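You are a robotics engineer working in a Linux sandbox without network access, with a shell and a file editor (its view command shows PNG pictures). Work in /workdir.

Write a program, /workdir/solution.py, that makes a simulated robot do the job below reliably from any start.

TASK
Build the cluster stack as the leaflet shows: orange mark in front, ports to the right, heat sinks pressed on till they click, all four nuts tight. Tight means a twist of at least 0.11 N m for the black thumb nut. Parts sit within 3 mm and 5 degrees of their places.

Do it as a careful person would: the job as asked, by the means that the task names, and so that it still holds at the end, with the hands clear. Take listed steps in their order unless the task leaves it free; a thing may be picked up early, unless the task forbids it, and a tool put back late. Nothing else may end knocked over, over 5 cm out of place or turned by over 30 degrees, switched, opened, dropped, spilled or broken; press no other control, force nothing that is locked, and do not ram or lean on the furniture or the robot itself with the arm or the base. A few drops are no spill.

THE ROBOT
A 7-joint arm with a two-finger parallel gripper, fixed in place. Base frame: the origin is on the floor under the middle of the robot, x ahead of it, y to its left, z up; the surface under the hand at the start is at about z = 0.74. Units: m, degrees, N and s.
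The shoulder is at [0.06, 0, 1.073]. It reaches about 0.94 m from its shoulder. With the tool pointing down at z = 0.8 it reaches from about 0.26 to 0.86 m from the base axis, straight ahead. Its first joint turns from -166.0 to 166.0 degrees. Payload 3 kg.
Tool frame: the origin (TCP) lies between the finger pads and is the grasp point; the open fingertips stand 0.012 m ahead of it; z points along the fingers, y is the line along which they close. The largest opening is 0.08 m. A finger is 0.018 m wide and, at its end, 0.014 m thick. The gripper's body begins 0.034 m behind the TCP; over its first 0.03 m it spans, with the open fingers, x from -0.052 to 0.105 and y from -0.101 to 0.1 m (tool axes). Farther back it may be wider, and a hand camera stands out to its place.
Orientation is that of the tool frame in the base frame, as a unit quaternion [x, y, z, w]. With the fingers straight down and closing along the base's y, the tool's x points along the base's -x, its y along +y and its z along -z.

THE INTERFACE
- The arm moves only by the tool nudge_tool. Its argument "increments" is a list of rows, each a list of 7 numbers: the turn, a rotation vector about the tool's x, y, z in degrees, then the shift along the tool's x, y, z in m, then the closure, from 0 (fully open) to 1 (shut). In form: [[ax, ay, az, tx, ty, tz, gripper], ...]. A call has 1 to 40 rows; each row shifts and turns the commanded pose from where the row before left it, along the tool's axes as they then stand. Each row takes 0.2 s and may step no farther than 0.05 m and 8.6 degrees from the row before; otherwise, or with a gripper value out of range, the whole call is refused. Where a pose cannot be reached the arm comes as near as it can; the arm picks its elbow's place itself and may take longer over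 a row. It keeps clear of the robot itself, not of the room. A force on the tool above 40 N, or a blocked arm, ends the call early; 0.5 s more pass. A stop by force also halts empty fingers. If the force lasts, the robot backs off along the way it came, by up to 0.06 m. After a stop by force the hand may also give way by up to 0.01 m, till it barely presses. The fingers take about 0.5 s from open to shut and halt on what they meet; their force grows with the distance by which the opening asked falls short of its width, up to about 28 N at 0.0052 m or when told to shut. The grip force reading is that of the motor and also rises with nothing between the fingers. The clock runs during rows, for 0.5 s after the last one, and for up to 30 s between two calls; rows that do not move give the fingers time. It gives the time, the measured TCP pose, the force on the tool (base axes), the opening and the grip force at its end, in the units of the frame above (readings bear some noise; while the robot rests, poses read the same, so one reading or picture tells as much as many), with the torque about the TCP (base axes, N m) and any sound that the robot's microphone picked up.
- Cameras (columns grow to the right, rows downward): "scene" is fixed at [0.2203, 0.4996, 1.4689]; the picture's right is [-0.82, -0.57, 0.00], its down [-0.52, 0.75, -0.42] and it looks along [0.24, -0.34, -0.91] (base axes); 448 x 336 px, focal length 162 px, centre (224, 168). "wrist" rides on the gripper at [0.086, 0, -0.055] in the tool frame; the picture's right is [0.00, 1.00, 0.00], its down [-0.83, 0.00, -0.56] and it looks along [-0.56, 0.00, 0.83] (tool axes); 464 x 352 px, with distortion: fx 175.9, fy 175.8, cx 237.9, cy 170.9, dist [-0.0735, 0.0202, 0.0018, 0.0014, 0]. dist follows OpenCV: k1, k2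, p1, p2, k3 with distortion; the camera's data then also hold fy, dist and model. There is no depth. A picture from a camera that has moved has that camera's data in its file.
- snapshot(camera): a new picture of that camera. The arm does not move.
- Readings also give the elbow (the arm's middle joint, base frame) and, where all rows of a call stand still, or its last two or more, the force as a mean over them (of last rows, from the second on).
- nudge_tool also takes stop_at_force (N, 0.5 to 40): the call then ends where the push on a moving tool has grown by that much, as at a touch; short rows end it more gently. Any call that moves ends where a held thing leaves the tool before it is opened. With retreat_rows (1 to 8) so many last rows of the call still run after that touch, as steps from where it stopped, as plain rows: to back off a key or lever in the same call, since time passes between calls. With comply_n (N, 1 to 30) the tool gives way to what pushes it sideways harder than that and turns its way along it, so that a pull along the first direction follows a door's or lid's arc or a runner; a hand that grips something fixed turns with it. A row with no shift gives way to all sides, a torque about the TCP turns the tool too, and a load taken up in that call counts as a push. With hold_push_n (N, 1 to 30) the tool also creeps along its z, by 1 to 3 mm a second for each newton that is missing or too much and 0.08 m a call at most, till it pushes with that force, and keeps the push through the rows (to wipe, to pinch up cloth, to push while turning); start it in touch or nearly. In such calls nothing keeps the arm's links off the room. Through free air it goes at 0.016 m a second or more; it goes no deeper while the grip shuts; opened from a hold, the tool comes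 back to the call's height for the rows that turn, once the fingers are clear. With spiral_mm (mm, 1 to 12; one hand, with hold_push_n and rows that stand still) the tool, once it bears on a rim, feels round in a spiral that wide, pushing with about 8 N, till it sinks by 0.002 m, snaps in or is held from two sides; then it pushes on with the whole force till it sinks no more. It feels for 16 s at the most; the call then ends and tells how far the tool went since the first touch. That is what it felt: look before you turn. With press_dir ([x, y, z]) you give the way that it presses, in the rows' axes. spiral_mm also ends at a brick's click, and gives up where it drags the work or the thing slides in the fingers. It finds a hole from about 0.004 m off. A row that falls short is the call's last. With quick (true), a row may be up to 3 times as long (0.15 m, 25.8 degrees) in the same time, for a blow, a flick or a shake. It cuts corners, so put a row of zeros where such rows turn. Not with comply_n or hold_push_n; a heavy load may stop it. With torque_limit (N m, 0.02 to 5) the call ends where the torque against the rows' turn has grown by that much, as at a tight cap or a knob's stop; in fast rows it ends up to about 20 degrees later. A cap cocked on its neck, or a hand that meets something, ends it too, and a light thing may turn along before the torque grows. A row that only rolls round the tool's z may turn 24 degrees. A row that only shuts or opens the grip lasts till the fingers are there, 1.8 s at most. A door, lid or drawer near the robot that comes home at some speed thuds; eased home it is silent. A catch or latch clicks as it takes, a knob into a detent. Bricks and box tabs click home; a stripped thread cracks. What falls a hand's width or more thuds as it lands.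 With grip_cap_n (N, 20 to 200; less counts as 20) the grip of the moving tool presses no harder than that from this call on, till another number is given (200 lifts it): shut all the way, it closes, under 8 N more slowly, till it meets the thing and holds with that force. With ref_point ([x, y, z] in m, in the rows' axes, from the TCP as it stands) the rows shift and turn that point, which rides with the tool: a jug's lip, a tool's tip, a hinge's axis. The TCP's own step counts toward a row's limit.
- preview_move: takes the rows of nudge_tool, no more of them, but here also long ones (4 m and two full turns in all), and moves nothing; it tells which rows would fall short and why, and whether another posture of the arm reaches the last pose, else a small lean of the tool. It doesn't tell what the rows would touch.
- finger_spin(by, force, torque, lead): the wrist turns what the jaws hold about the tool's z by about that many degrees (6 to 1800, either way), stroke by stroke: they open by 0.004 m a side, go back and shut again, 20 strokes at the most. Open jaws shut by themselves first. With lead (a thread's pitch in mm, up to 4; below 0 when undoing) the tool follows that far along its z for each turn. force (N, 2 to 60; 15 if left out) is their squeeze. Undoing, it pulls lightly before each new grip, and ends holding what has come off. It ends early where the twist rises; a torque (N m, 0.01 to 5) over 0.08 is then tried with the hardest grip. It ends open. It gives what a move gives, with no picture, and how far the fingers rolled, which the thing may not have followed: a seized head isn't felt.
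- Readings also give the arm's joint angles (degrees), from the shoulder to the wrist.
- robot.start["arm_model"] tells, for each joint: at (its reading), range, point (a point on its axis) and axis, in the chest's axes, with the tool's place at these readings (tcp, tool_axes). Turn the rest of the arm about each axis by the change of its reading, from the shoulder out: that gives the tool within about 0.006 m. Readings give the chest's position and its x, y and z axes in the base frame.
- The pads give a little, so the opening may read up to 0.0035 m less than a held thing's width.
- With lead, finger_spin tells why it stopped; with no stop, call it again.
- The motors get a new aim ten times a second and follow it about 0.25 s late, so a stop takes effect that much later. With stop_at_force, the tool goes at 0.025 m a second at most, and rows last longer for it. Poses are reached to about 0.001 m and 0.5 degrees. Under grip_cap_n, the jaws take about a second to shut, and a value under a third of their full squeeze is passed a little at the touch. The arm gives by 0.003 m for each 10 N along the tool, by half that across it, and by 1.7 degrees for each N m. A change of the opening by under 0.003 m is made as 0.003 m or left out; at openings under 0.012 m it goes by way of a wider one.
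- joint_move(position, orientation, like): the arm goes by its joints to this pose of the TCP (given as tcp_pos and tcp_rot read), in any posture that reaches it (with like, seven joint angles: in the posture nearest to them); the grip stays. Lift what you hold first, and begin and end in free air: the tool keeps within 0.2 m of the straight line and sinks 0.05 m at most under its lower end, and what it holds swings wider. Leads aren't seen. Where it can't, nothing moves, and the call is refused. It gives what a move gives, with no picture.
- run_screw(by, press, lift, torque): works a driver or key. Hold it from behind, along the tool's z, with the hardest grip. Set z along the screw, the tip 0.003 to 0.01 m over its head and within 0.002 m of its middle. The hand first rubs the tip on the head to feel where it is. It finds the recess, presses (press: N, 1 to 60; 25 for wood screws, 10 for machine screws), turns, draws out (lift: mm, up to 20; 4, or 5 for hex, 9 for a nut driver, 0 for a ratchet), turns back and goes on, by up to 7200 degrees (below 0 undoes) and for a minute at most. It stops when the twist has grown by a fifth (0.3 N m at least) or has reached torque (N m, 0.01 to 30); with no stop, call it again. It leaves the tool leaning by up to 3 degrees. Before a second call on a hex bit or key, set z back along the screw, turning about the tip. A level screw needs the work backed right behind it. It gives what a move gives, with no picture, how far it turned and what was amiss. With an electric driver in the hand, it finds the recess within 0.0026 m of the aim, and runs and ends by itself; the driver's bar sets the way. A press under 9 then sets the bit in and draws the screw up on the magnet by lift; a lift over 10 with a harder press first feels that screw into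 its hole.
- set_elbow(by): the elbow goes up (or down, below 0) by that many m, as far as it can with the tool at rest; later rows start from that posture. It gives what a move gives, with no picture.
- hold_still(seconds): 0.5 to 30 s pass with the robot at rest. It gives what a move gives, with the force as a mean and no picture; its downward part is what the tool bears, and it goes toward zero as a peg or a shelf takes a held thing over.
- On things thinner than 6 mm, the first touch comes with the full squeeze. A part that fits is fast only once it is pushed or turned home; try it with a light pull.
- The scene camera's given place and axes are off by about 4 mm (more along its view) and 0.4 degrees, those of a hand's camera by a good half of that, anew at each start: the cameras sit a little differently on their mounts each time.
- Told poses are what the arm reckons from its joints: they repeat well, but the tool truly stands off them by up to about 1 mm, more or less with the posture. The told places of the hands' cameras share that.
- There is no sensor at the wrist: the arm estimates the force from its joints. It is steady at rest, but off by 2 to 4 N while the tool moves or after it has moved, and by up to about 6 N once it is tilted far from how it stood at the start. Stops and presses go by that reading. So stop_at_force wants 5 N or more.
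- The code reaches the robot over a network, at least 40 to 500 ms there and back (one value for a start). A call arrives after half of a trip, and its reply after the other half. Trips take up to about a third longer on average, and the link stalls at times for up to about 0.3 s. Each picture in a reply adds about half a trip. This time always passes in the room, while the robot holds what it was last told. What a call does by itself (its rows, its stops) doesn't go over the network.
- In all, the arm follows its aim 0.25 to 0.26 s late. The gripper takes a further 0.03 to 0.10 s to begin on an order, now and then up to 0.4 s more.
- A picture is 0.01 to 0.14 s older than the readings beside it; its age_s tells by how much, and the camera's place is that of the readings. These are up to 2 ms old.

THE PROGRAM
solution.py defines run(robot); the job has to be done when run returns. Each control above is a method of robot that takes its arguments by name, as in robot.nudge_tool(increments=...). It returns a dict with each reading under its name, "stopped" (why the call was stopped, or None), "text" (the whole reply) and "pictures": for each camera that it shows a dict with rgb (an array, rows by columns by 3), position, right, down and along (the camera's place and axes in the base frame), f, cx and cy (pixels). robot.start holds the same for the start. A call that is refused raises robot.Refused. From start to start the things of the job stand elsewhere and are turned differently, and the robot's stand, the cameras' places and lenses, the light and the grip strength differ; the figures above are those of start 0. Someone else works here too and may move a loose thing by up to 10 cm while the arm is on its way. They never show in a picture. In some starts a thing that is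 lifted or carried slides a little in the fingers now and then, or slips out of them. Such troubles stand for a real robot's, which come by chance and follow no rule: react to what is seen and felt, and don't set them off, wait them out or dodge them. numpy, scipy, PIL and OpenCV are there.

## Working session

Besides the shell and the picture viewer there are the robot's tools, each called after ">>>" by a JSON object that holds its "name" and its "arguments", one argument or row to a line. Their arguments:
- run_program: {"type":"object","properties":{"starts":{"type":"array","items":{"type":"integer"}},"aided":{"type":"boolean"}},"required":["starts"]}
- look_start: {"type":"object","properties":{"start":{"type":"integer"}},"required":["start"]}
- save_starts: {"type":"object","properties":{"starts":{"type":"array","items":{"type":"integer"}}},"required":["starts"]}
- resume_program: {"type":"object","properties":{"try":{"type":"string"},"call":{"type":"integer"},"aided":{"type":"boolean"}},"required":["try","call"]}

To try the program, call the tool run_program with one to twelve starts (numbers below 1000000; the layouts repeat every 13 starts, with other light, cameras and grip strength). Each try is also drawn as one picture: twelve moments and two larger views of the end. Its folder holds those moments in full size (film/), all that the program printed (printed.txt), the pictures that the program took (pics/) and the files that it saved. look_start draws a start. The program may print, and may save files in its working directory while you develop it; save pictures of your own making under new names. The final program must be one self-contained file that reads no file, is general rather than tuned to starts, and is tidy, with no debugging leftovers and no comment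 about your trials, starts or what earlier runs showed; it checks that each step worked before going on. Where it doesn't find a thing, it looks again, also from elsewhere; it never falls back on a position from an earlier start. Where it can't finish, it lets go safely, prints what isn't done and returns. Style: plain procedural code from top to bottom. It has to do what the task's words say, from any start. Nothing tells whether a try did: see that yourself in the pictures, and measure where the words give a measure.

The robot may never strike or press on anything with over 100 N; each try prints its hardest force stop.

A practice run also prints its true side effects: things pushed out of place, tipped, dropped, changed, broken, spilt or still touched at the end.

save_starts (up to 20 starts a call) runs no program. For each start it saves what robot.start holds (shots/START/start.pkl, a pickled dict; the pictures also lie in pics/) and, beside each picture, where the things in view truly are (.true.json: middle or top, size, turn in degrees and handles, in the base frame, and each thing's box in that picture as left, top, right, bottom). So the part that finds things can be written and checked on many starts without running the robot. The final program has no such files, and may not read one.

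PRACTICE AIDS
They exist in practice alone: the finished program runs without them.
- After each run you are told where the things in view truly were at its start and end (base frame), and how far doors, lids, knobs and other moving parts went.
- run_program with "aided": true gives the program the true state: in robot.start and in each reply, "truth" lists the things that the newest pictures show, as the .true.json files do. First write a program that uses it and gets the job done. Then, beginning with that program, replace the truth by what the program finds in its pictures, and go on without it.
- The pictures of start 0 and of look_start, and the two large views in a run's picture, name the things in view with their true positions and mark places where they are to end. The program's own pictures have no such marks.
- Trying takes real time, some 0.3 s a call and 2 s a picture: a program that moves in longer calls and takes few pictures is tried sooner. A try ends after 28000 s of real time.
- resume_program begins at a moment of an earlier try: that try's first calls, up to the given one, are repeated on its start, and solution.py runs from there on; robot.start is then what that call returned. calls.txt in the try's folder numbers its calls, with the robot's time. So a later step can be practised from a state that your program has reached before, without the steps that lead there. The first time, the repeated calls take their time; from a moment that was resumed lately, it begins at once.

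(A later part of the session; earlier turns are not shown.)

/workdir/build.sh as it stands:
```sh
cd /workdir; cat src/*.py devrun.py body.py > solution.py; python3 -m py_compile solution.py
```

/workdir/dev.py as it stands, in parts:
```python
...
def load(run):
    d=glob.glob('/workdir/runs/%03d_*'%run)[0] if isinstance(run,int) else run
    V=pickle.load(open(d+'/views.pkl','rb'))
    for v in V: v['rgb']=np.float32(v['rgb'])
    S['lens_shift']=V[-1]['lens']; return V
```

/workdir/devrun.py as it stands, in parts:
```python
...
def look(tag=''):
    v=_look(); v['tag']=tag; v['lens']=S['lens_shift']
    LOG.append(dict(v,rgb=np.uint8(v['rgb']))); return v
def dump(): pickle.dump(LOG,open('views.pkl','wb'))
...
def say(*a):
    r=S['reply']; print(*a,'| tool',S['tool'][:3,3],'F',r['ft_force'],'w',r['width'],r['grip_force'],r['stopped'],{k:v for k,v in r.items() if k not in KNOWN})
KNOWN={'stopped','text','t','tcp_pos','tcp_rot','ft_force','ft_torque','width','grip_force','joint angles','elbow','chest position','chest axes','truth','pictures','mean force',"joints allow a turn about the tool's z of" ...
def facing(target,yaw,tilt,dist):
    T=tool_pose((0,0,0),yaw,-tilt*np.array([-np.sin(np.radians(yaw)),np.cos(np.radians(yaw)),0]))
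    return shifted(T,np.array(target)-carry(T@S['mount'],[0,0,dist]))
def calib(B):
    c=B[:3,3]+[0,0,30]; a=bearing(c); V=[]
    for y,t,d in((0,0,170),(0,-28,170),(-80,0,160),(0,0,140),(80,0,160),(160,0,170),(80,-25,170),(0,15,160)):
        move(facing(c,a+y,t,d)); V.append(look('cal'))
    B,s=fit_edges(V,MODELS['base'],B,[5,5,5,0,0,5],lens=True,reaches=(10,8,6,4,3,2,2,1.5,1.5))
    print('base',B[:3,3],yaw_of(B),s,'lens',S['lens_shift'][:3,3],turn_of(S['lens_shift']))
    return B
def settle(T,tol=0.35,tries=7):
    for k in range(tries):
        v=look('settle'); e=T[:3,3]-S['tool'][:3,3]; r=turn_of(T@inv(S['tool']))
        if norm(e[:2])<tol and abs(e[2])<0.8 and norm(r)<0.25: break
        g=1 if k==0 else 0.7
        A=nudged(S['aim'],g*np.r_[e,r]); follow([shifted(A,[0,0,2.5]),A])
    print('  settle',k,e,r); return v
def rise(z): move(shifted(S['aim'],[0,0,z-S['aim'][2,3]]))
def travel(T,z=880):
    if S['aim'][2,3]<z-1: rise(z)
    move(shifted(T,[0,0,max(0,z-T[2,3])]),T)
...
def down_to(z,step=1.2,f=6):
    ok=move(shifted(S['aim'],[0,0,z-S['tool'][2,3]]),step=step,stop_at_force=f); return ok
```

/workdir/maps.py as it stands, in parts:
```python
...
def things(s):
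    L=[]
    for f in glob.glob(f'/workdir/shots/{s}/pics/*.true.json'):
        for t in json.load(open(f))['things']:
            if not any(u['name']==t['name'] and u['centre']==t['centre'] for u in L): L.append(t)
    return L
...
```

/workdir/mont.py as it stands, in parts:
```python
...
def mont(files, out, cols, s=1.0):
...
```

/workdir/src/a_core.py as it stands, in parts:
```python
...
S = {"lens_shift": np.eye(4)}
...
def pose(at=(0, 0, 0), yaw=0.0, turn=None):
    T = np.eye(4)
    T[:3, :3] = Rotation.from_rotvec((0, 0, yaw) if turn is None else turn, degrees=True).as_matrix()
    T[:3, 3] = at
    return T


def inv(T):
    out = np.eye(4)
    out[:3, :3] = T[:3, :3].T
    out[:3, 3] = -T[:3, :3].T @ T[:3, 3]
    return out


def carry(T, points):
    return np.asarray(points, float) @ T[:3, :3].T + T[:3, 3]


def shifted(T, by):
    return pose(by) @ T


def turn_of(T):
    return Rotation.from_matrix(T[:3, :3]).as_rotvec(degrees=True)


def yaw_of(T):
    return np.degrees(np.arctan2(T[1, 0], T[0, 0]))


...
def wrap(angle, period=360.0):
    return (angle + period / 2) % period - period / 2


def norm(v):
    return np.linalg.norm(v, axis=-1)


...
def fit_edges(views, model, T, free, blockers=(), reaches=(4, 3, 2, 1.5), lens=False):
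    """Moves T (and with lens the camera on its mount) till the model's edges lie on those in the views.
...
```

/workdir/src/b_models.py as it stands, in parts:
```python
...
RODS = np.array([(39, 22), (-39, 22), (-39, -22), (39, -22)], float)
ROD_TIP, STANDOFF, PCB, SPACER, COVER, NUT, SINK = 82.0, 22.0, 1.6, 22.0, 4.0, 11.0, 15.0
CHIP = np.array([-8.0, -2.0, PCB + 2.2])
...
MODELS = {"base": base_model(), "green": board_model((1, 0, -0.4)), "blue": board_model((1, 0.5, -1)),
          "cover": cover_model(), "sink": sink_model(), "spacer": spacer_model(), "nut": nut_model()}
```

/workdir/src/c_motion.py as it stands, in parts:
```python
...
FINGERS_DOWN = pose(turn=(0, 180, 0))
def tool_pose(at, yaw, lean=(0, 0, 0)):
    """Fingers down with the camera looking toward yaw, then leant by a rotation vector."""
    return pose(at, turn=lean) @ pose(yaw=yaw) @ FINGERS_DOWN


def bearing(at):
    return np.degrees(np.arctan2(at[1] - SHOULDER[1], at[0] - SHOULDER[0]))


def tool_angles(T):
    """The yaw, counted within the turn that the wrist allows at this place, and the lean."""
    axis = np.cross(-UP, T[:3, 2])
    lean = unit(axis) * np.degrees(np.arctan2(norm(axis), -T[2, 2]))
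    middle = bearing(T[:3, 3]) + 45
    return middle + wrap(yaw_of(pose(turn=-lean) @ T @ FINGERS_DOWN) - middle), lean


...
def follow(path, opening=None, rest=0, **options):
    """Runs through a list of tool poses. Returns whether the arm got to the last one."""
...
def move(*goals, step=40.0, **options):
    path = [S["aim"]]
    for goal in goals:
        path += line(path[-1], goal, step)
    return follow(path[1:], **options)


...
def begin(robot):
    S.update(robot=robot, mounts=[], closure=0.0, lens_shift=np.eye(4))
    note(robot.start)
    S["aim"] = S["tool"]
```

View /workdir/v/maps.png

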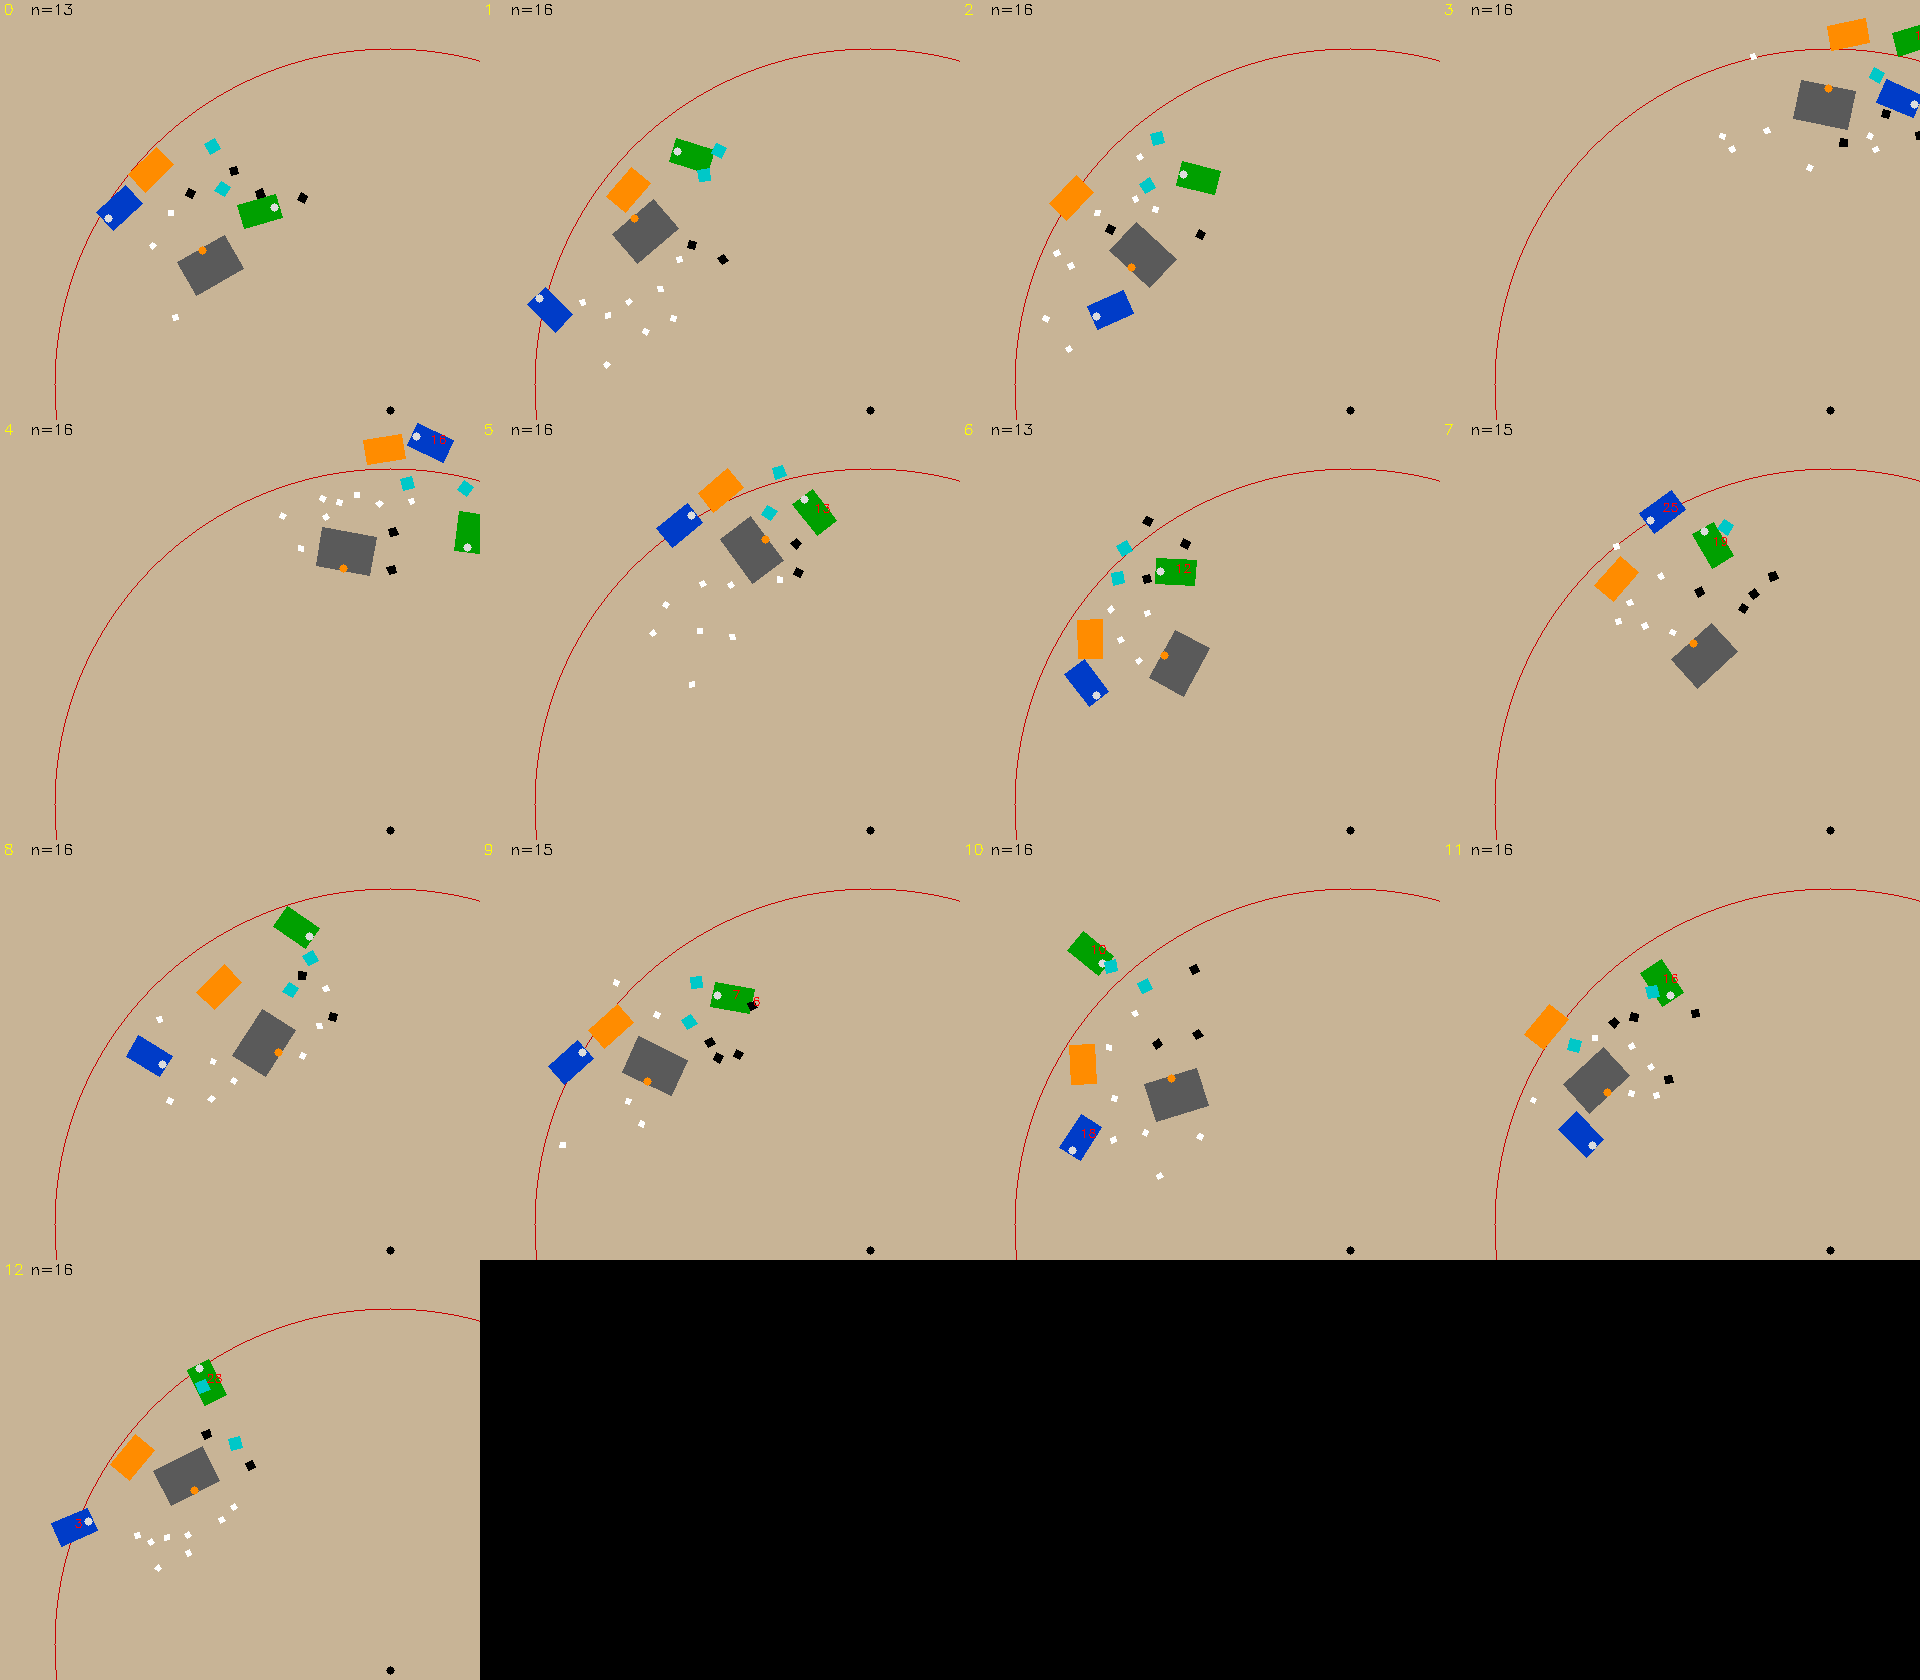

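```bash
cd /workdir && python3 - <<'E'
from maps import things
for t in things(8): print(t['name'],t['centre'],t['yaw'],t['tilt'])
E
cat >> devrun.py <<'E'
class Spy:
    def __init__(s,r): s.r=r; s.start=r.start; s.Refused=r.Refused
    def __getattr__(s,k): return getattr(s.r,k)
    def snapshot(s,**k):
        r=s.r.snapshot(**k); TRUTH['now']=r.get('truth',[]); return r
NAMES={'base':'cluster base','green':'green node board','blue':'blue node board','cover':'vented cover','spacer':'white spacer','sink':'clip-on heat sink','nut':'black thumb nut'}
def true_pose(kind,near,src=None):
    L=[t for t in (src or TRUTH['now']) if t['name']==NAMES[kind]]
    t=min(L,key=lambda t:norm(np.array(t['centre'][:2])*1000-near[:2]))
    T=pose([t['centre'][0]*1000,t['centre'][1]*1000,t['foot_top_z'][0]*1000],t['yaw'])
    return T@pose([-1,0,0]) if kind in('green','blue') else T
def showT(T): return '%s yaw %.2f turn %s'%(T[:3,3],yaw_of(T),turn_of(pose(yaw=-yaw_of(T))@T)[:2])
def upright(T,yaw=0):
    "tool pose above frame T, camera looking toward local yaw"
    return T@pose(yaw=yaw)@FINGERS_DOWN
def measure(kind,near,free):
    c=np.array([*near[:2],near[2] if len(near)>2 else 750.]); a=bearing(c)
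    move(facing(c,a,0,150)); V=[look(kind)]
    T=true_pose(kind,c); c=T[:3,3]+[0,0,10]
    for y,t,d in((0,-22,135),(70,0,125),(-70,0,125)):
        move(facing(c,a+y,t,d)); V.append(look(kind))
    T=true_pose(kind,c)
    F,s=fit_edges(V,MODELS[kind],T,free,reaches=(4,3,2,1.5,1.5))
    print(kind,'true',showT(T),'fit',showT(F),'%.2f'%s)
    return F
E
cat > body.py <<'E'
def run(robot):
    try: trial(Spy(robot))
    finally: dump()
def trial(robot):
    begin(robot); look()
    B=true_pose('base',np.zeros(2),robot.start['truth'])
    move(tool_pose([B[0,3],B[1,3],950],bearing(B[:3,3])))
    B=calib(B)
    G=true_pose('green',np.zeros(2),robot.start['truth']); rise(900)
    G=measure('green',G[:3,3],[3,3,2,2,2,3])
    for yaw in (90,-90):
        grasp=upright(G@pose([37.5,0,PCB+3+12]),yaw)
        y=tool_angles(grasp)[0]-bearing(grasp[:3,3]); y2=tool_angles(B@inv(G)@grasp)[0]-bearing(B[:3,3]); print(yaw,y,y2)
        if -95<y<185 and -95<y2<185: break
    move(shifted(grasp,[0,0,60]),opening=36); move(shifted(grasp,[0,0,20])); settle(shifted(grasp,[0,0,20]))
    down_to(grasp[2,3],2,6); say('down'); follow([S['aim']],opening=0); say('closed'); v=look('closed')
    H=inv(S['tool'])@G
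    rise(800); say('lifted'); v=look('held')
    F,s=fit_edges([v],MODELS['green'],S['tool']@H,[2,2,2,3,3,3]); print('held',showT(inv(S['tool']@H)@F),s)
    H=inv(S['tool'])@F
    goal=B@pose([0,0,ROD_TIP+4])@inv(H)
    travel(shifted(goal,[0,0,15])); move(goal); v=settle(goal,0.25)
    F,s=fit_edges([v],MODELS['green'],S['tool']@H,[2,2,2,3,3,3]); print('over',showT(inv(B)@F),s)
    for dz in (4,3,3,5,10,10,10,10,6,6):
        ok=move(shifted(S['aim'],[0,0,-dz]),step=1,stop_at_force=6); say('ins'); v=look('ins')
        F,s=fit_edges([v],MODELS['green'],S['tool']@H,[2,2,2,3,3,3]); print('   ',showT(inv(B)@F),'%.2f'%s,'slip',showT(inv(S['tool']@H)@F))
        if not ok: break
    follow([S['aim']],opening=34); say('open'); rise(900); look('end')
    print(showT(true_pose('base',B[:3,3])),showT(true_pose('green',B[:3,3])))
E
sh build.sh
```

```text
cluster base [0.493, 0.3, 0.781] -33.0 0
green node board [0.768, 0.222, 0.749] -125.0 0
white spacer [0.622, 0.152, 0.751] 108.0 0
white spacer [0.462, 0.208, 0.751] 154.0 0
white spacer [0.448, 0.421, 0.751] 164.0 0
white spacer [0.402, 0.371, 0.751] 146.0 0
blue node board [0.461, 0.573, 0.749] -121.0 0
white spacer [0.355, 0.524, 0.751] -116.0 0
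white spacer [0.549, 0.548, 0.751] 104.0 0
white spacer [0.533, 0.168, 0.751] -174.0 0
white spacer [0.36, 0.425, 0.751] 50.0 0
vented cover [0.626, 0.407, 0.758] -45.0 0
clip-on heat sink [0.619, 0.236, 0.747] -36.0 0
clip-on heat sink [0.695, 0.189, 0.747] -59.0 0
black thumb nut [0.555, 0.135, 0.745] -105.0 0
black thumb nut [0.653, 0.209, 0.745] 86.0 0
```

>>> {"name": "run_program", "arguments": {
  "starts": [8],
  "aided": true
}}

```text
start 8: the program ran to its end; ended at 91 s after 87 calls; force stops 1, the hardest at 40 N; side effects: none; picture: runs/009_start8/film.png
truly, at the start (base frame, m): cluster base middle [0.493, 0.3, 0.781], turned -33.0 degrees; green node board middle [0.768, 0.222, 0.749], turned -125.0 degrees; white spacer middle [0.622, 0.152, 0.751], turned 108.0 degrees; white spacer middle [0.462, 0.208, 0.751], turned 154.0 degrees; white spacer middle [0.448, 0.421, 0.751], turned 164.0 degrees; white spacer middle [0.402, 0.371, 0.751], turned 146.0 degrees; blue node board middle [0.461, 0.573, 0.749], turned -121.0 degrees; white spacer middle [0.355, 0.524, 0.751], turned -116.0 degrees; white spacer middle [0.549, 0.548, 0.751], turned 104.0 degrees; white spacer middle [0.533, 0.168, 0.751], turned -174.0 degrees; white spacer middle [0.36, 0.425, 0.751], turned 50.0 degrees; vented cover middle [0.626, 0.407, 0.758], turned -45.0 degrees; clip-on heat sink middle [0.619, 0.236, 0.747], turned -36.0 degrees; clip-on heat sink middle [0.695, 0.189, 0.747], turned -59.0 degrees; black thumb nut middle [0.555, 0.135, 0.745], turned -105.0 degrees; black thumb nut middle [0.653, 0.209, 0.745], turned 86.0 degrees
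truly, at the end (base frame, m): cluster base middle [0.493, 0.3, 0.781], turned -33.0 degrees; green node board middle [0.494, 0.299, 0.771], turned -33.0 degrees; white spacer middle [0.622, 0.152, 0.751], turned 108.0 degrees; white spacer middle [0.462, 0.208, 0.751], turned 154.0 degrees; white spacer middle [0.448, 0.421, 0.751], turned 164.0 degrees; white spacer middle [0.402, 0.371, 0.751], turned 146.0 degrees; blue node board middle [0.461, 0.573, 0.749], turned -121.0 degrees; white spacer middle [0.355, 0.524, 0.751], turned -116.0 degrees; white spacer middle [0.533, 0.168, 0.751], turned -174.0 degrees; white spacer middle [0.36, 0.425, 0.751], turned 50.0 degrees; vented cover middle [0.626, 0.407, 0.758], turned -45.0 degrees; clip-on heat sink middle [0.619, 0.236, 0.747], turned -36.0 degrees; clip-on heat sink middle [0.695, 0.189, 0.747], turned -59.0 degrees; black thumb nut middle [0.555, 0.135, 0.745], turned -105.0 degrees; black thumb nut middle [0.653, 0.209, 0.745], turned 86.0 degrees; black thumb nut middle [0.657, 0.132, 0.745], turned -78.0 degrees
279.1 836.3] F [0.4, -1.7, -1.5] w 0.0206 29.2 None {'stops so far': '1, the hardest at 40 N'}
    [-0.06 -0.28 79.13] yaw 0.02 turn [ 0.19 -0.39] 0.97 slip [ 0.09 -0.24  0.16] yaw -0.11 turn [ 0.07 -0.25]
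ins | tool [524.3 279.2 833.4] F [2.3, -0.3, -0.2] w 0.0206 28.9 None {'stops so far': '1, the hardest at 40 N'}
    [-0.07 -0.42 76.43] yaw -0.00 turn [ 0.25 -0.45] 0.92 slip [ 0.09 -0.27  0.17] yaw -0.11 turn [ 0.12 -0.31]
ins | tool [525.  278.7 828.3] F [-0.1, -0.8, 0.0] w 0.0206 29.2 None {'stops so far': '1, the hardest at 40 N'}
    [ 0.16 -0.31 70.97] yaw 0.03 turn [ 0.14 -0.35] 0.89 slip [ 0.04 -0.24  0.08] yaw -0.08 turn [ 0.   -0.23]
ins | tool [524.9 278.7 818.3] F [0.3, -0.7, -0.8] w 0.0206 29.1 None {'stops so far': '1, the hardest at 40 N'}
    [ 0.47 -0.29 60.98] yaw 0.08 turn [ 0.14 -0.33] 0.90 slip [ 0.05 -0.2   0.08] yaw -0.02 turn [-0.01 -0.21]
ins | tool [524.9 278.7 808.5] F [-0.3, -0.4, 0.0] w 0.0206 29.3 None {'stops so far': '1, the hardest at 40 N'}
    [ 0.6  -0.1  51.05] yaw 0.07 turn [ 0.13 -0.34] 0.91 slip [ 0.06 -0.18  0.08] yaw -0.03 turn [-0.01 -0.2 ]
ins | tool [524.9 278.7 797.8] F [0.5, -0.8, -1.0] w 0.0206 28.9 None {'stops so far': '1, the hardest at 40 N'}
    [ 0.4  -0.18 40.73] yaw 0.11 turn [ 0.13 -0.29] 0.92 slip [ 0.05 -0.16  0.05] yaw 0.00 turn [-0.02 -0.17]
ins | tool [524.8 278.9 788. ] F [-0.1, -2.2, -2.0] w 0.0206 29.2 None {'stops so far': '1, the hardest at 40 N'}
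    [ 0.39 -0.42 30.82] yaw 0.05 turn [ 0.15 -0.39] 0.92 slip [ 0.07 -0.24  0.09] yaw -0.05 turn [ 0.02 -0.26]
ins | tool [525.1 278.9 782.4] F [0.5, -0.5, -1.9] w 0.0206 29.3 None {'stops so far': '1, the hardest at 40 N'}
    [ 0.51 -0.17 24.89] yaw 0.09 turn [ 0.1  -0.33] 0.92 slip [ 0.07 -0.2   0.05] yaw -0.03 turn [-0.04 -0.19]
ins | tool [525.1 279.  779.4] F [-0.4, -0.9, -1.2] w 0.0206 29.0 stopped in row 6: the force on the tool changed by as much as was asked; the commanded pose now lies on the row's line, as far along as the tool got {'stops so far': '1, the hardest at 40 N', 'stopped in row 6': "the force on the tool changed by as much as was asked; the commanded pose now lies on the row's line, as far along as the tool got"}
    [ 0.42 -0.04 22.36] yaw 0.06 turn [-0.01 -0.31] 0.89 slip [ 0.07 -0.26  0.11] yaw -0.04 turn [-0.16 -0.16]
open | tool [525.1 279.  779.3] F [-0.7, -1.9, -0.1] w 0.0336 0.0 None {'stops so far': '1, the hardest at 40 N'}
[493. 300. 740.] yaw -33.00 turn [0. 0.] [493.16 299.54 762.  ] yaw -33.00 turn [0. 0.]
```

```bash
cd /workdir && cut -c1-260 runs/009_start8/printed.txt | head -24; cut -c1-200 runs/009_start8/calls.txt | sed -n 30,62p
```

```text
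base [493.64 299.94 740.02] -32.79535134455968 0.9378746594005449 lens [-0.85  2.59 -2.03] [0.   0.12 0.1 ]
green true [768.57 222.82 740.  ] yaw -125.00 turn [0. 0.] fit [769.08 222.3  740.4 ] yaw -125.25 turn [-0.13 -0.19] 0.97
90 -50.82779483413829 22.53366065705682
  settle 6 [-0.23  0.37  0.39] [ 0.25 -0.12 -0.22]
down | tool [746.9 192.3 757.6] F [0.5, -0.2, -0.3] w 0.0357 0.1 None {'stops so far': '1, the hardest at 40 N'}
closed | tool [746.9 192.3 757.7] F [0.4, -0.2, -0.2] w 0.0206 28.8 None {'stops so far': '1, the hardest at 40 N'}
lifted | tool [746.6 191.6 799.3] F [-0.7, -1.2, -0.9] w 0.0206 29.1 None {'stops so far': '1, the hardest at 40 N'}
held [-0.33  0.39 -0.3 ] yaw 0.00 turn [0.07 0.1 ] 0.9949622166246852
  settle 6 [ 0.11 -0.1   0.3 ] [-0.06  0.18 -0.08]
over [-0.01 -0.23 85.8 ] yaw -0.02 turn [ 0.23 -0.39] 0.9848866498740556
ins | tool [524.4 278.9 838.8] F [0.2, -0.9, -1.0] w 0.0206 29.3 None {'stops so far': '1, the hardest at 40 N'}
    [-0.01 -0.34 81.49] yaw -0.04 turn [ 0.26 -0.47] 0.98 slip [ 0.12 -0.3   0.22] yaw -0.15 turn [ 0.14 -0.32]
ins | tool [524.6 279.1 836.3] F [0.4, -1.7, -1.5] w 0.0206 29.2 None {'stops so far': '1, the hardest at 40 N'}
    [-0.06 -0.28 79.13] yaw 0.02 turn [ 0.19 -0.39] 0.97 slip [ 0.09 -0.24  0.16] yaw -0.11 turn [ 0.07 -0.25]
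ins | tool [524.3 279.2 833.4] F [2.3, -0.3, -0.2] w 0.0206 28.9 None {'stops so far': '1, the hardest at 40 N'}
    [-0.07 -0.42 76.43] yaw -0.00 turn [ 0.25 -0.45] 0.92 slip [ 0.09 -0.27  0.17] yaw -0.11 turn [ 0.12 -0.31]
ins | tool [525.  278.7 828.3] F [-0.1, -0.8, 0.0] w 0.0206 29.2 None {'stops so far': '1, the hardest at 40 N'}
    [ 0.16 -0.31 70.97] yaw 0.03 turn [ 0.14 -0.35] 0.89 slip [ 0.04 -0.24  0.08] yaw -0.08 turn [ 0.   -0.23]
ins | tool [524.9 278.7 818.3] F [0.3, -0.7, -0.8] w 0.0206 29.1 None {'stops so far': '1, the hardest at 40 N'}
    [ 0.47 -0.29 60.98] yaw 0.08 turn [ 0.14 -0.33] 0.90 slip [ 0.05 -0.2   0.08] yaw -0.02 turn [-0.01 -0.21]
ins | tool [524.9 278.7 808.5] F [-0.3, -0.4, 0.0] w 0.0206 29.3 None {'stops so far': '1, the hardest at 40 N'}
    [ 0.6  -0.1  51.05] yaw 0.07 turn [ 0.13 -0.34] 0.91 slip [ 0.06 -0.18  0.08] yaw -0.03 turn [-0.01 -0.2 ]
ins | tool [524.9 278.7 797.8] F [0.5, -0.8, -1.0] w 0.0206 28.9 None {'stops so far': '1, the hardest at 40 N'}
    [ 0.4  -0.18 40.73] yaw 0.11 turn [ 0.13 -0.29] 0.92 slip [ 0.05 -0.16  0.05] yaw 0.00 turn [-0.02 -0.17]
30 39.5 s snapshot
31 40.6 s nudge_tool
32 40.8 s snapshot
33 41.8 s nudge_tool
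34 42.0 s snapshot
35 43.0 s nudge_tool
36 43.2 s snapshot
37 44.3 s nudge_tool
38 44.4 s snapshot
39 45.5 s nudge_tool
40 45.6 s snapshot
41 46.7 s nudge_tool
42 46.9 s snapshot
43 47.9 s nudge_tool
44 50.8 s nudge_tool
45 51.8 s nudge_tool
46 51.9 s snapshot
47 53.0 s nudge_tool
48 53.1 s snapshot
49 54.4 s nudge_tool
50 57.6 s nudge_tool
51 58.4 s nudge_tool
52 58.6 s snapshot
53 59.7 s nudge_tool
54 59.8 s snapshot
55 60.9 s nudge_tool
56 61.0 s snapshot
57 62.1 s nudge_tool
58 62.3 s snapshot
59 63.3 s nudge_tool
60 63.5 s snapshot
61 64.6 s nudge_tool
62 64.7 s snapshot
```

```bash
cd /workdir && head -30 runs/009_start8/calls.txt | tr '\n' ';'; python3 - <<'E'
from dev import *
V=load(9)
for v in V[:22]: print(v['tag'],v['tool'][:3,3],tool_angles(v['tool']))
mont.mont([np.uint8(v['rgb'][:,:,::-1]) for v in V[9:13]+[V[21],V[-3]]],'v/a.png',3,1)
E
```

```text
1 0.1 s snapshot;2 1.8 s nudge_tool;3 3.0 s nudge_tool;4 3.1 s snapshot;5 4.6 s nudge_tool;6 4.8 s snapshot;7 8.3 s nudge_tool;8 8.4 s snapshot;9 11.3 s nudge_tool;10 11.4 s snapshot;11 14.3 s nudge_tool;12 14.4 s snapshot;13 17.3 s nudge_tool;14 17.4 s snapshot;15 20.9 s nudge_tool;16 21.0 s snapshot;17 24.5 s nudge_tool;18 24.7 s snapshot;19 25.9 s nudge_tool;20 28.2 s nudge_tool;21 28.3 s snapshot;22 29.5 s nudge_tool;23 29.6 s snapshot;24 32.5 s nudge_tool;25 32.6 s snapshot;26 36.9 s nudge_tool;27 37.0 s snapshot;28 38.4 s nudge_tool;29 39.4 s nudge_tool;30 39.5 s snapshot; [ 351.5  334.6 1086. ] (np.float64(-1.4210854715202004e-14), array([-0., -0.,  0.]))
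cal [484.67 294.74 855.67] (np.float64(34.6054195861733), array([ 0.01, -0.12,  0.  ]))
cal [518.65 318.32 850.28] (np.float64(34.61431208824041), array([-15.72,  23.24,   0.  ]))
cal [491.39 303.19 848.58] (np.float64(-45.36230104773426), array([ 0.  , -0.04,  0.  ]))
cal [499.23 304.74 834.56] (np.float64(30.847781503358704), array([-0.07,  0.27,  0.  ]))
cal [493.23 295.31 847.93] (np.float64(114.41281623663605), array([-0.09, -0.19,  0.  ]))
cal [501.7  300.96 856.03] (np.float64(194.44867577036214), array([ 0.05, -0.45,  0.  ]))
cal [480.19 324.46 851.92] (np.float64(114.45672505409343), array([-22.66, -10.44,   0.  ]))
cal [471.88 285.73 843.4 ] (np.float64(34.524739436546014), array([  8.61, -12.49,   0.  ]))
green [769.06 221.69 809.16] (np.float64(17.243351163358355), array([-0.13,  0.14,  0.  ]))
green [783.8  227.2  803.51] (np.float64(17.370610768251566), array([-3.64, 11.38,  0.  ]))
green [768.92 238.17 799.17] (np.float64(87.33044957640678), array([-0.22,  0.14,  0.  ]))
green [778.64 210.27 798.8 ] (np.float64(-52.773773922819124), array([ 0.28,  0.18, -0.  ]))
settle [747.85 191.5  776.9 ] (np.float64(-35.50983540651092), array([ 0.14,  0.46, -0.  ]))
settle [747.64 192.17 777.55] (np.float64(-35.51641427161459), array([-0.32,  0.32,  0.  ]))
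settle [747.16 191.81 776.64] (np.float64(-35.00450938141463), array([-0.32,  0.32,  0.  ]))
settle [747.32 191.39 776.73] (np.float64(-35.46126219577923), array([ 0.24,  0.01, -0.  ]))
settle [747.51 191.3  777.06] (np.float64(-35.35787185779256), array([ 0.1 ,  0.09, -0.  ]))
settle [747.44 192.38 777.94] (np.float64(-35.03314016493474), array([-0.35,  0.33,  0.  ]))
settle [747.73 191.33 776.74] (np.float64(-35.027742419911085), array([-0.34,  0.33,  0.  ]))
closed [747.19 192.3  757.56] (np.float64(-35.33236597030068), array([ 0.02,  0.4 , -0.  ]))
held [747.16 191.49 799.49] (np.float64(-35.33836388184381), array([ 0.01,  0.29, -0.  ]))
```

View /workdir/v/a.png

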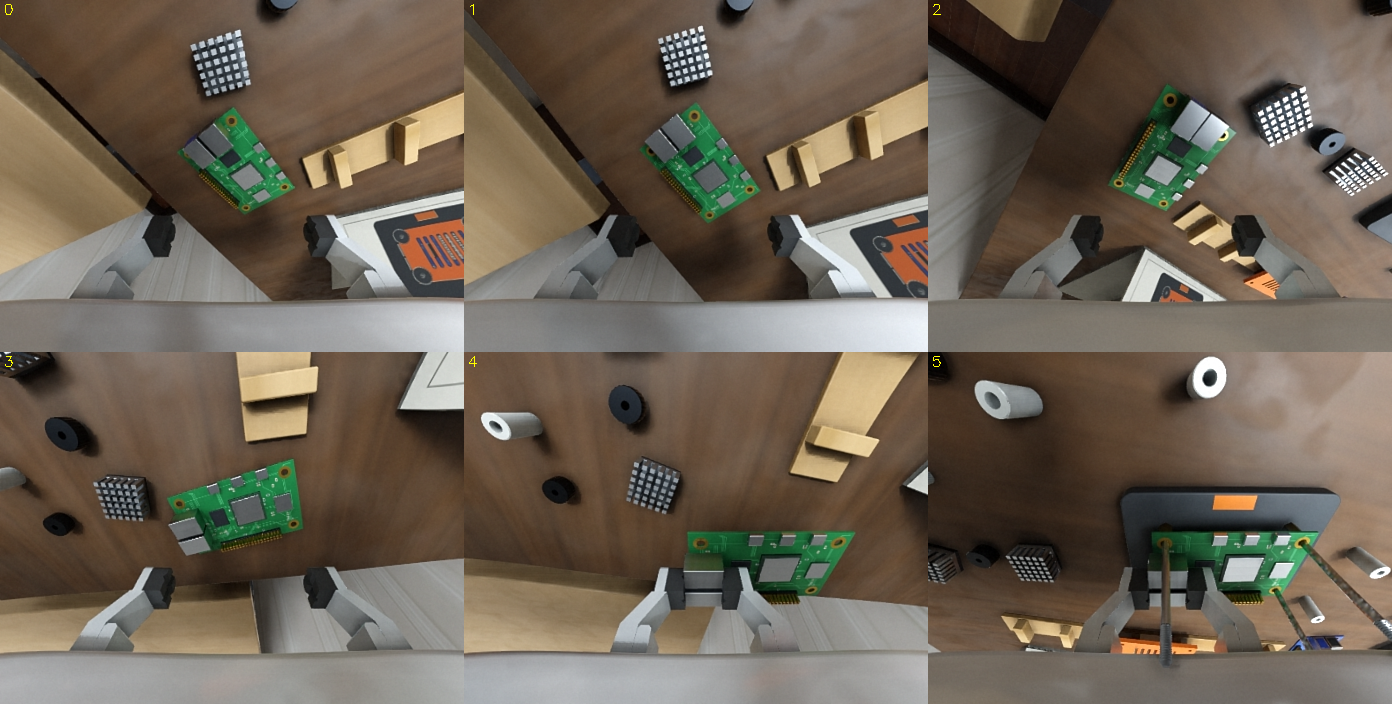

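```bash
cd /workdir
python3 - <<'E'
s=open('devrun.py').read()
s=s.replace("((0,0,170),(0,-28,170),(-80,0,160),(0,0,140),(80,0,160),(160,0,170),(80,-25,170),(0,15,160))","((0,0,175),(0,-28,175),(-80,0,175),(80,0,175),(160,0,175),(80,-25,175),(0,15,185))")
s=s.replace("if norm(e[:2])<tol and abs(e[2])<0.8 and norm(r)<0.25: break","if norm(e[:2])<tol and abs(e[2])<0.9 and norm(r)<0.5: break")
s=s.replace("r['stopped'],{k:v for k,v in r.items() if k not in KNOWN})","bool(r['stopped']),{k:v for k,v in r.items() if k not in KNOWN and not k.startswith('stopped in')})")
open('devrun.py','w').write(s)
E
cat > body.py <<'E'
def run(robot):
    try: trial(Spy(robot))
    finally: dump()
def okyaw(T): return -95<tool_angles(T)[0]-bearing(T[:3,3])<185
def grab(grasp,opening):
    travel(shifted(grasp,[0,0,45])); move(shifted(grasp,[0,0,25]),opening=opening); settle(shifted(grasp,[0,0,25]),0.5,3)
    down_to(grasp[2,3],2,6); look('before'); follow([S['aim']],opening=0); say('closed'); look('closed')
def held(kind,H,free,ref=None):
    v=look('held'); F,s=fit_edges([v],MODELS[kind],S['tool']@H,free)
    print('   held',kind,showT(inv(S['tool']@H)@F),'%.2f'%s, '' if ref is None else showT(inv(ref)@F)); return inv(S['tool'])@F
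def board(kind,near,B,z):
    rise(900); G=measure(kind,near,[3,3,2,2,2,3])
    for yaw in (90,-90):
        grasp=upright(G@pose([37.5,0,PCB+3+12]),yaw)
        if okyaw(grasp) and okyaw(B@inv(G)@grasp): break
    grab(grasp,34); H=inv(S['tool'])@G; rise(800); H=held(kind,H,[2,2,2,3,3,3])
    goal=B@pose([0,0,ROD_TIP+4])@inv(H)
    travel(shifted(goal,[0,0,15])); move(goal); settle(goal,0.3)
    down_to(S['tool'][2,3]-(ROD_TIP+4-z)-2,1.5,6); say('seat'); held(kind,H,[2,2,2,3,3,3],B)
    follow([S['aim']],opening=30); rise(900)
def sink(near,B,z):
    rise(900); G=measure('sink',near,[3,3,2,0,0,3]); 
    grasp=min((upright(G@pose([0,0,4+12]),y) for y in (0,90,180,270)),key=lambda T:abs(tool_angles(T)[0]-bearing(T[:3,3])-20))
    grab(grasp,38); H=inv(S['tool'])@G; rise(800); H=held('sink',H,[2,2,1,0,0,2])
    seat=min((B@pose(CHIP+[0,0,z],y) for y in (0,90,180,270) if abs(wrap(yaw_of(inv(B)@B@pose(yaw=y)@inv(H)),180))>45),key=lambda T:abs(tool_angles(T@inv(H))[0]-bearing(T[:3,3])-45))
    goal=seat@inv(H); travel(shifted(goal,[0,0,8])); settle(shifted(goal,[0,0,8]),0.4)
    down_to(goal[2,3]-3,1,6); say('touch'); held('sink',H,[2,2,2,0,0,2],B)
    for k in range(8):
        follow([shifted(S['aim'],[0,0,-1.1])],rest=2); say('press'); 
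        if 'click' in S['reply']['text'] or S['reply']['ft_force'][2]>28: break
    print(S['reply']['text']); held('sink',H,[2,2,2,0,0,2],B)
    follow([S['aim']],opening=33); rise(900)
def spacer(near,B,rod,z):
    rise(880); G=measure('spacer',near,[3,3,2,0,0,0]); G=pose(G[:3,3])
    grasp=tool_pose(G[:3,3]+[0,0,SPACER-9+12],bearing(G[:3,3])+20)
    grab(grasp,26); H=inv(S['tool'])@G; rise(800); held('spacer',H,[2,2,1,0,0,0])
    at=carry(B,[*rod,ROD_TIP+4]); T=tool_pose(at,bearing(at)+20); goal=shifted(T,at-(T@H)[:3,3])
    travel(shifted(goal,[0,0,10])); move(goal); settle(goal,0.3)
    down_to(S['tool'][2,3]-(ROD_TIP+4-z)+5.5,1.5,6); say('seat'); held('spacer',H,[2,2,2,0,0,0],B)
    follow([S['aim']],opening=20); rise(870)
def trial(robot):
    begin(robot); look()
    st=robot.start['truth']; P=lambda kind:[np.array(t['centre'])*1000 for t in st if t['name']==NAMES[kind]]
    B=true_pose('base',np.zeros(2),st)
    move(tool_pose([B[0,3],B[1,3],950],bearing(B[:3,3])))
    B=calib(B)
    board('green',P('green')[0],B,22)
    sink(P('sink')[1],B,22)
    sp=P('spacer')
    for k in range(4): spacer(sp[k],B,RODS[k],23.6)
    board('blue',P('blue')[0],B,45.6)
    sink(P('sink')[0],B,45.6)
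    for k in range(4): spacer(sp[k+4],B,RODS[k],47.2)
    rise(900); look('end'); print('B',B.tolist(),'L',S['lens_shift'].tolist())
E
sh build.sh
```

```text
(no output)
```

>>> {"name": "run_program", "arguments": {
  "starts": [8],
  "aided": true
}}

```text
start 8: the program ran to its end; ended at 538 s after 449 calls; force stops 0; side effects: none; picture: runs/010_start8/film.png
truly, at the start (base frame, m): cluster base middle [0.493, 0.3, 0.781], turned -33.0 degrees; green node board middle [0.768, 0.222, 0.749], turned -125.0 degrees; white spacer middle [0.622, 0.152, 0.751], turned 108.0 degrees; white spacer middle [0.462, 0.208, 0.751], turned 154.0 degrees; white spacer middle [0.448, 0.421, 0.751], turned 164.0 degrees; white spacer middle [0.402, 0.371, 0.751], turned 146.0 degrees; blue node board middle [0.461, 0.573, 0.749], turned -121.0 degrees; white spacer middle [0.355, 0.524, 0.751], turned -116.0 degrees; white spacer middle [0.549, 0.548, 0.751], turned 104.0 degrees; white spacer middle [0.533, 0.168, 0.751], turned -174.0 degrees; white spacer middle [0.36, 0.425, 0.751], turned 50.0 degrees; vented cover middle [0.626, 0.407, 0.758], turned -45.0 degrees; clip-on heat sink middle [0.619, 0.236, 0.747], turned -36.0 degrees; clip-on heat sink middle [0.695, 0.189, 0.747], turned -59.0 degrees; black thumb nut middle [0.555, 0.135, 0.745], turned -105.0 degrees; black thumb nut middle [0.653, 0.209, 0.745], turned 86.0 degrees
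truly, at the end (base frame, m): cluster base middle [0.493, 0.3, 0.781], turned -33.0 degrees; green node board middle [0.494, 0.3, 0.771], turned -33.0 degrees; white spacer middle [0.449, 0.303, 0.774], turned 155.0 degrees; white spacer middle [0.402, 0.371, 0.751], turned 146.0 degrees; blue node board middle [0.494, 0.299, 0.794], turned -33.0 degrees; white spacer middle [0.537, 0.297, 0.798], turned -144.0 degrees; white spacer middle [0.473, 0.34, 0.801], turned 95.0 degrees; white spacer middle [0.448, 0.303, 0.799], turned -156.0 degrees; white spacer middle [0.513, 0.261, 0.796], turned 24.0 degrees; vented cover middle [0.626, 0.407, 0.758], turned -45.0 degrees; clip-on heat sink middle [0.619, 0.236, 0.747], turned -36.0 degrees; black thumb nut middle [0.555, 0.135, 0.745], turned -105.0 degrees; black thumb nut middle [0.653, 0.209, 0.745], turned 86.0 degrees; black thumb nut middle [0.657, 0.132, 0.745], turned -78.0 degrees; black thumb nut middle [0.582, 0.102, 0.745], turned -33.0 degrees; board rest middle [0.626, 0.407, 0.748], turned -45.0 degrees
1 0.1 ] [ 0.07  0.1  -0.17]
closed | tool [355.6 523.7 765.2] F [1.3, -1.4, -0.7] w 0.0109 29.0 False {}
   held spacer [0.4  0.17 0.03] yaw 0.00 turn [0. 0.] 0.73 
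  settle 3 [0.09 0.23 0.21] [-0.28 -0.15  0.11]
seat | tool [538.3 297.4 819.9] F [1.6, -0.6, -1.6] w 0.0109 29.2 False {}
   held spacer [ 0.14 -0.41  0.23] yaw -0.00 turn [ 0. -0.] 0.70 [39.2  21.86 54.66] yaw 3.94 turn [ 0.12 -0.45]
spacer true [549. 548. 740.] yaw 104.00 turn [0. 0.] fit [548.98 547.18 740.  ] yaw 104.00 turn [0. 0.] 0.97
  settle 2 [-0.07  0.65  0.41] [ 0.03  0.26 -0.05]
closed | tool [549.3 547.9 765.4] F [1.9, -1.4, -2.1] w 0.0111 29.1 False {}
   held spacer [0.56 0.75 0.27] yaw -0.00 turn [0. 0.] 0.57 
  settle 3 [-0.16 -0.    0.65] [-0.24 -0.07  0.03]
seat | tool [473.2 340.4 819.3] F [-0.1, -2.1, -1.0] w 0.0111 28.9 False {}
   held spacer [ 0.11 -0.73 -0.83] yaw 0.00 turn [0. 0.] 0.56 [-38.71  21.82  53.14] yaw 24.08 turn [ 0.41 -0.13]
spacer true [533. 168. 740.] yaw -174.00 turn [0. 0.] fit [533.58 167.41 739.89] yaw -174.00 turn [0. 0.] 0.94
  settle 2 [0.29 0.37 0.09] [-0.02  0.27  0.01]
closed | tool [533.7 167.4 765.2] F [1.4, -2.5, -1.0] w 0.0111 28.5 False {}
   held spacer [ 0.4  -0.15  0.16] yaw -0.00 turn [0. 0.] 0.69 
  settle 3 [-0.2   0.19  0.5 ] [ 0.12  0.17 -0.29]
seat | tool [448.5 302.4 819.3] F [2.8, -1.6, -1.3] w 0.0111 28.7 False {}
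   held spacer [-0.03 -0.17 -0.08] yaw 0.00 turn [0. 0.] 0.47 [-38.69 -22.17  53.72] yaw 51.73 turn [-0.02 -0.33]
spacer true [360. 425. 740.] yaw 50.00 turn [0. 0.] fit [360.02 424.94 740.05] yaw 50.00 turn [0. 0.] 0.95
  settle 2 [-0.55  0.07 -0.04] [ 0.11 -0.09  0.14]
closed | tool [360.1 425.2 764.5] F [1.1, -0.7, -1.7] w 0.0109 29.6 False {}
   held spacer [0.49 0.06 0.1 ] yaw 0.00 turn [0. 0.] 0.67 
  settle 3 [-0.04 -0.22  0.07] [ 0.12 -0.02 -0.13]
seat | tool [514.2 260.2 818.5] F [-0.1, -2.4, -1.3] w 0.0109 28.8 False {}
   held spacer [ 0.71 -0.22  0.13] yaw 0.00 turn [0. 0.] 0.40 [ 39.46 -21.97  54.68] yaw 7.94 turn [-0.1   0.22]
B [[0.839195551943842, 0.5438297763065851, 0.0, 493.4573791564509], [-0.5438297763065851, 0.8391955519438421, 0.0, 299.91829349074834], [0.0, 0.0, 1.0, 740.0649531567506], [0.0, 0.0, 0.0, 1.0]] L [[0.9999910780787974, -0.0003735535110776846, 0.004207638361203033, -1.320654365137839], [0.0003703324301092025, 0.9999996378306033, 0.0007662849035035983, 2.383133301272791], [-0.0042079230857413755, -0.0007647198418307455, 0.9999908542516116, -2.3386239660125563], [0.0, 0.0, 0.0, 1.0]]
```

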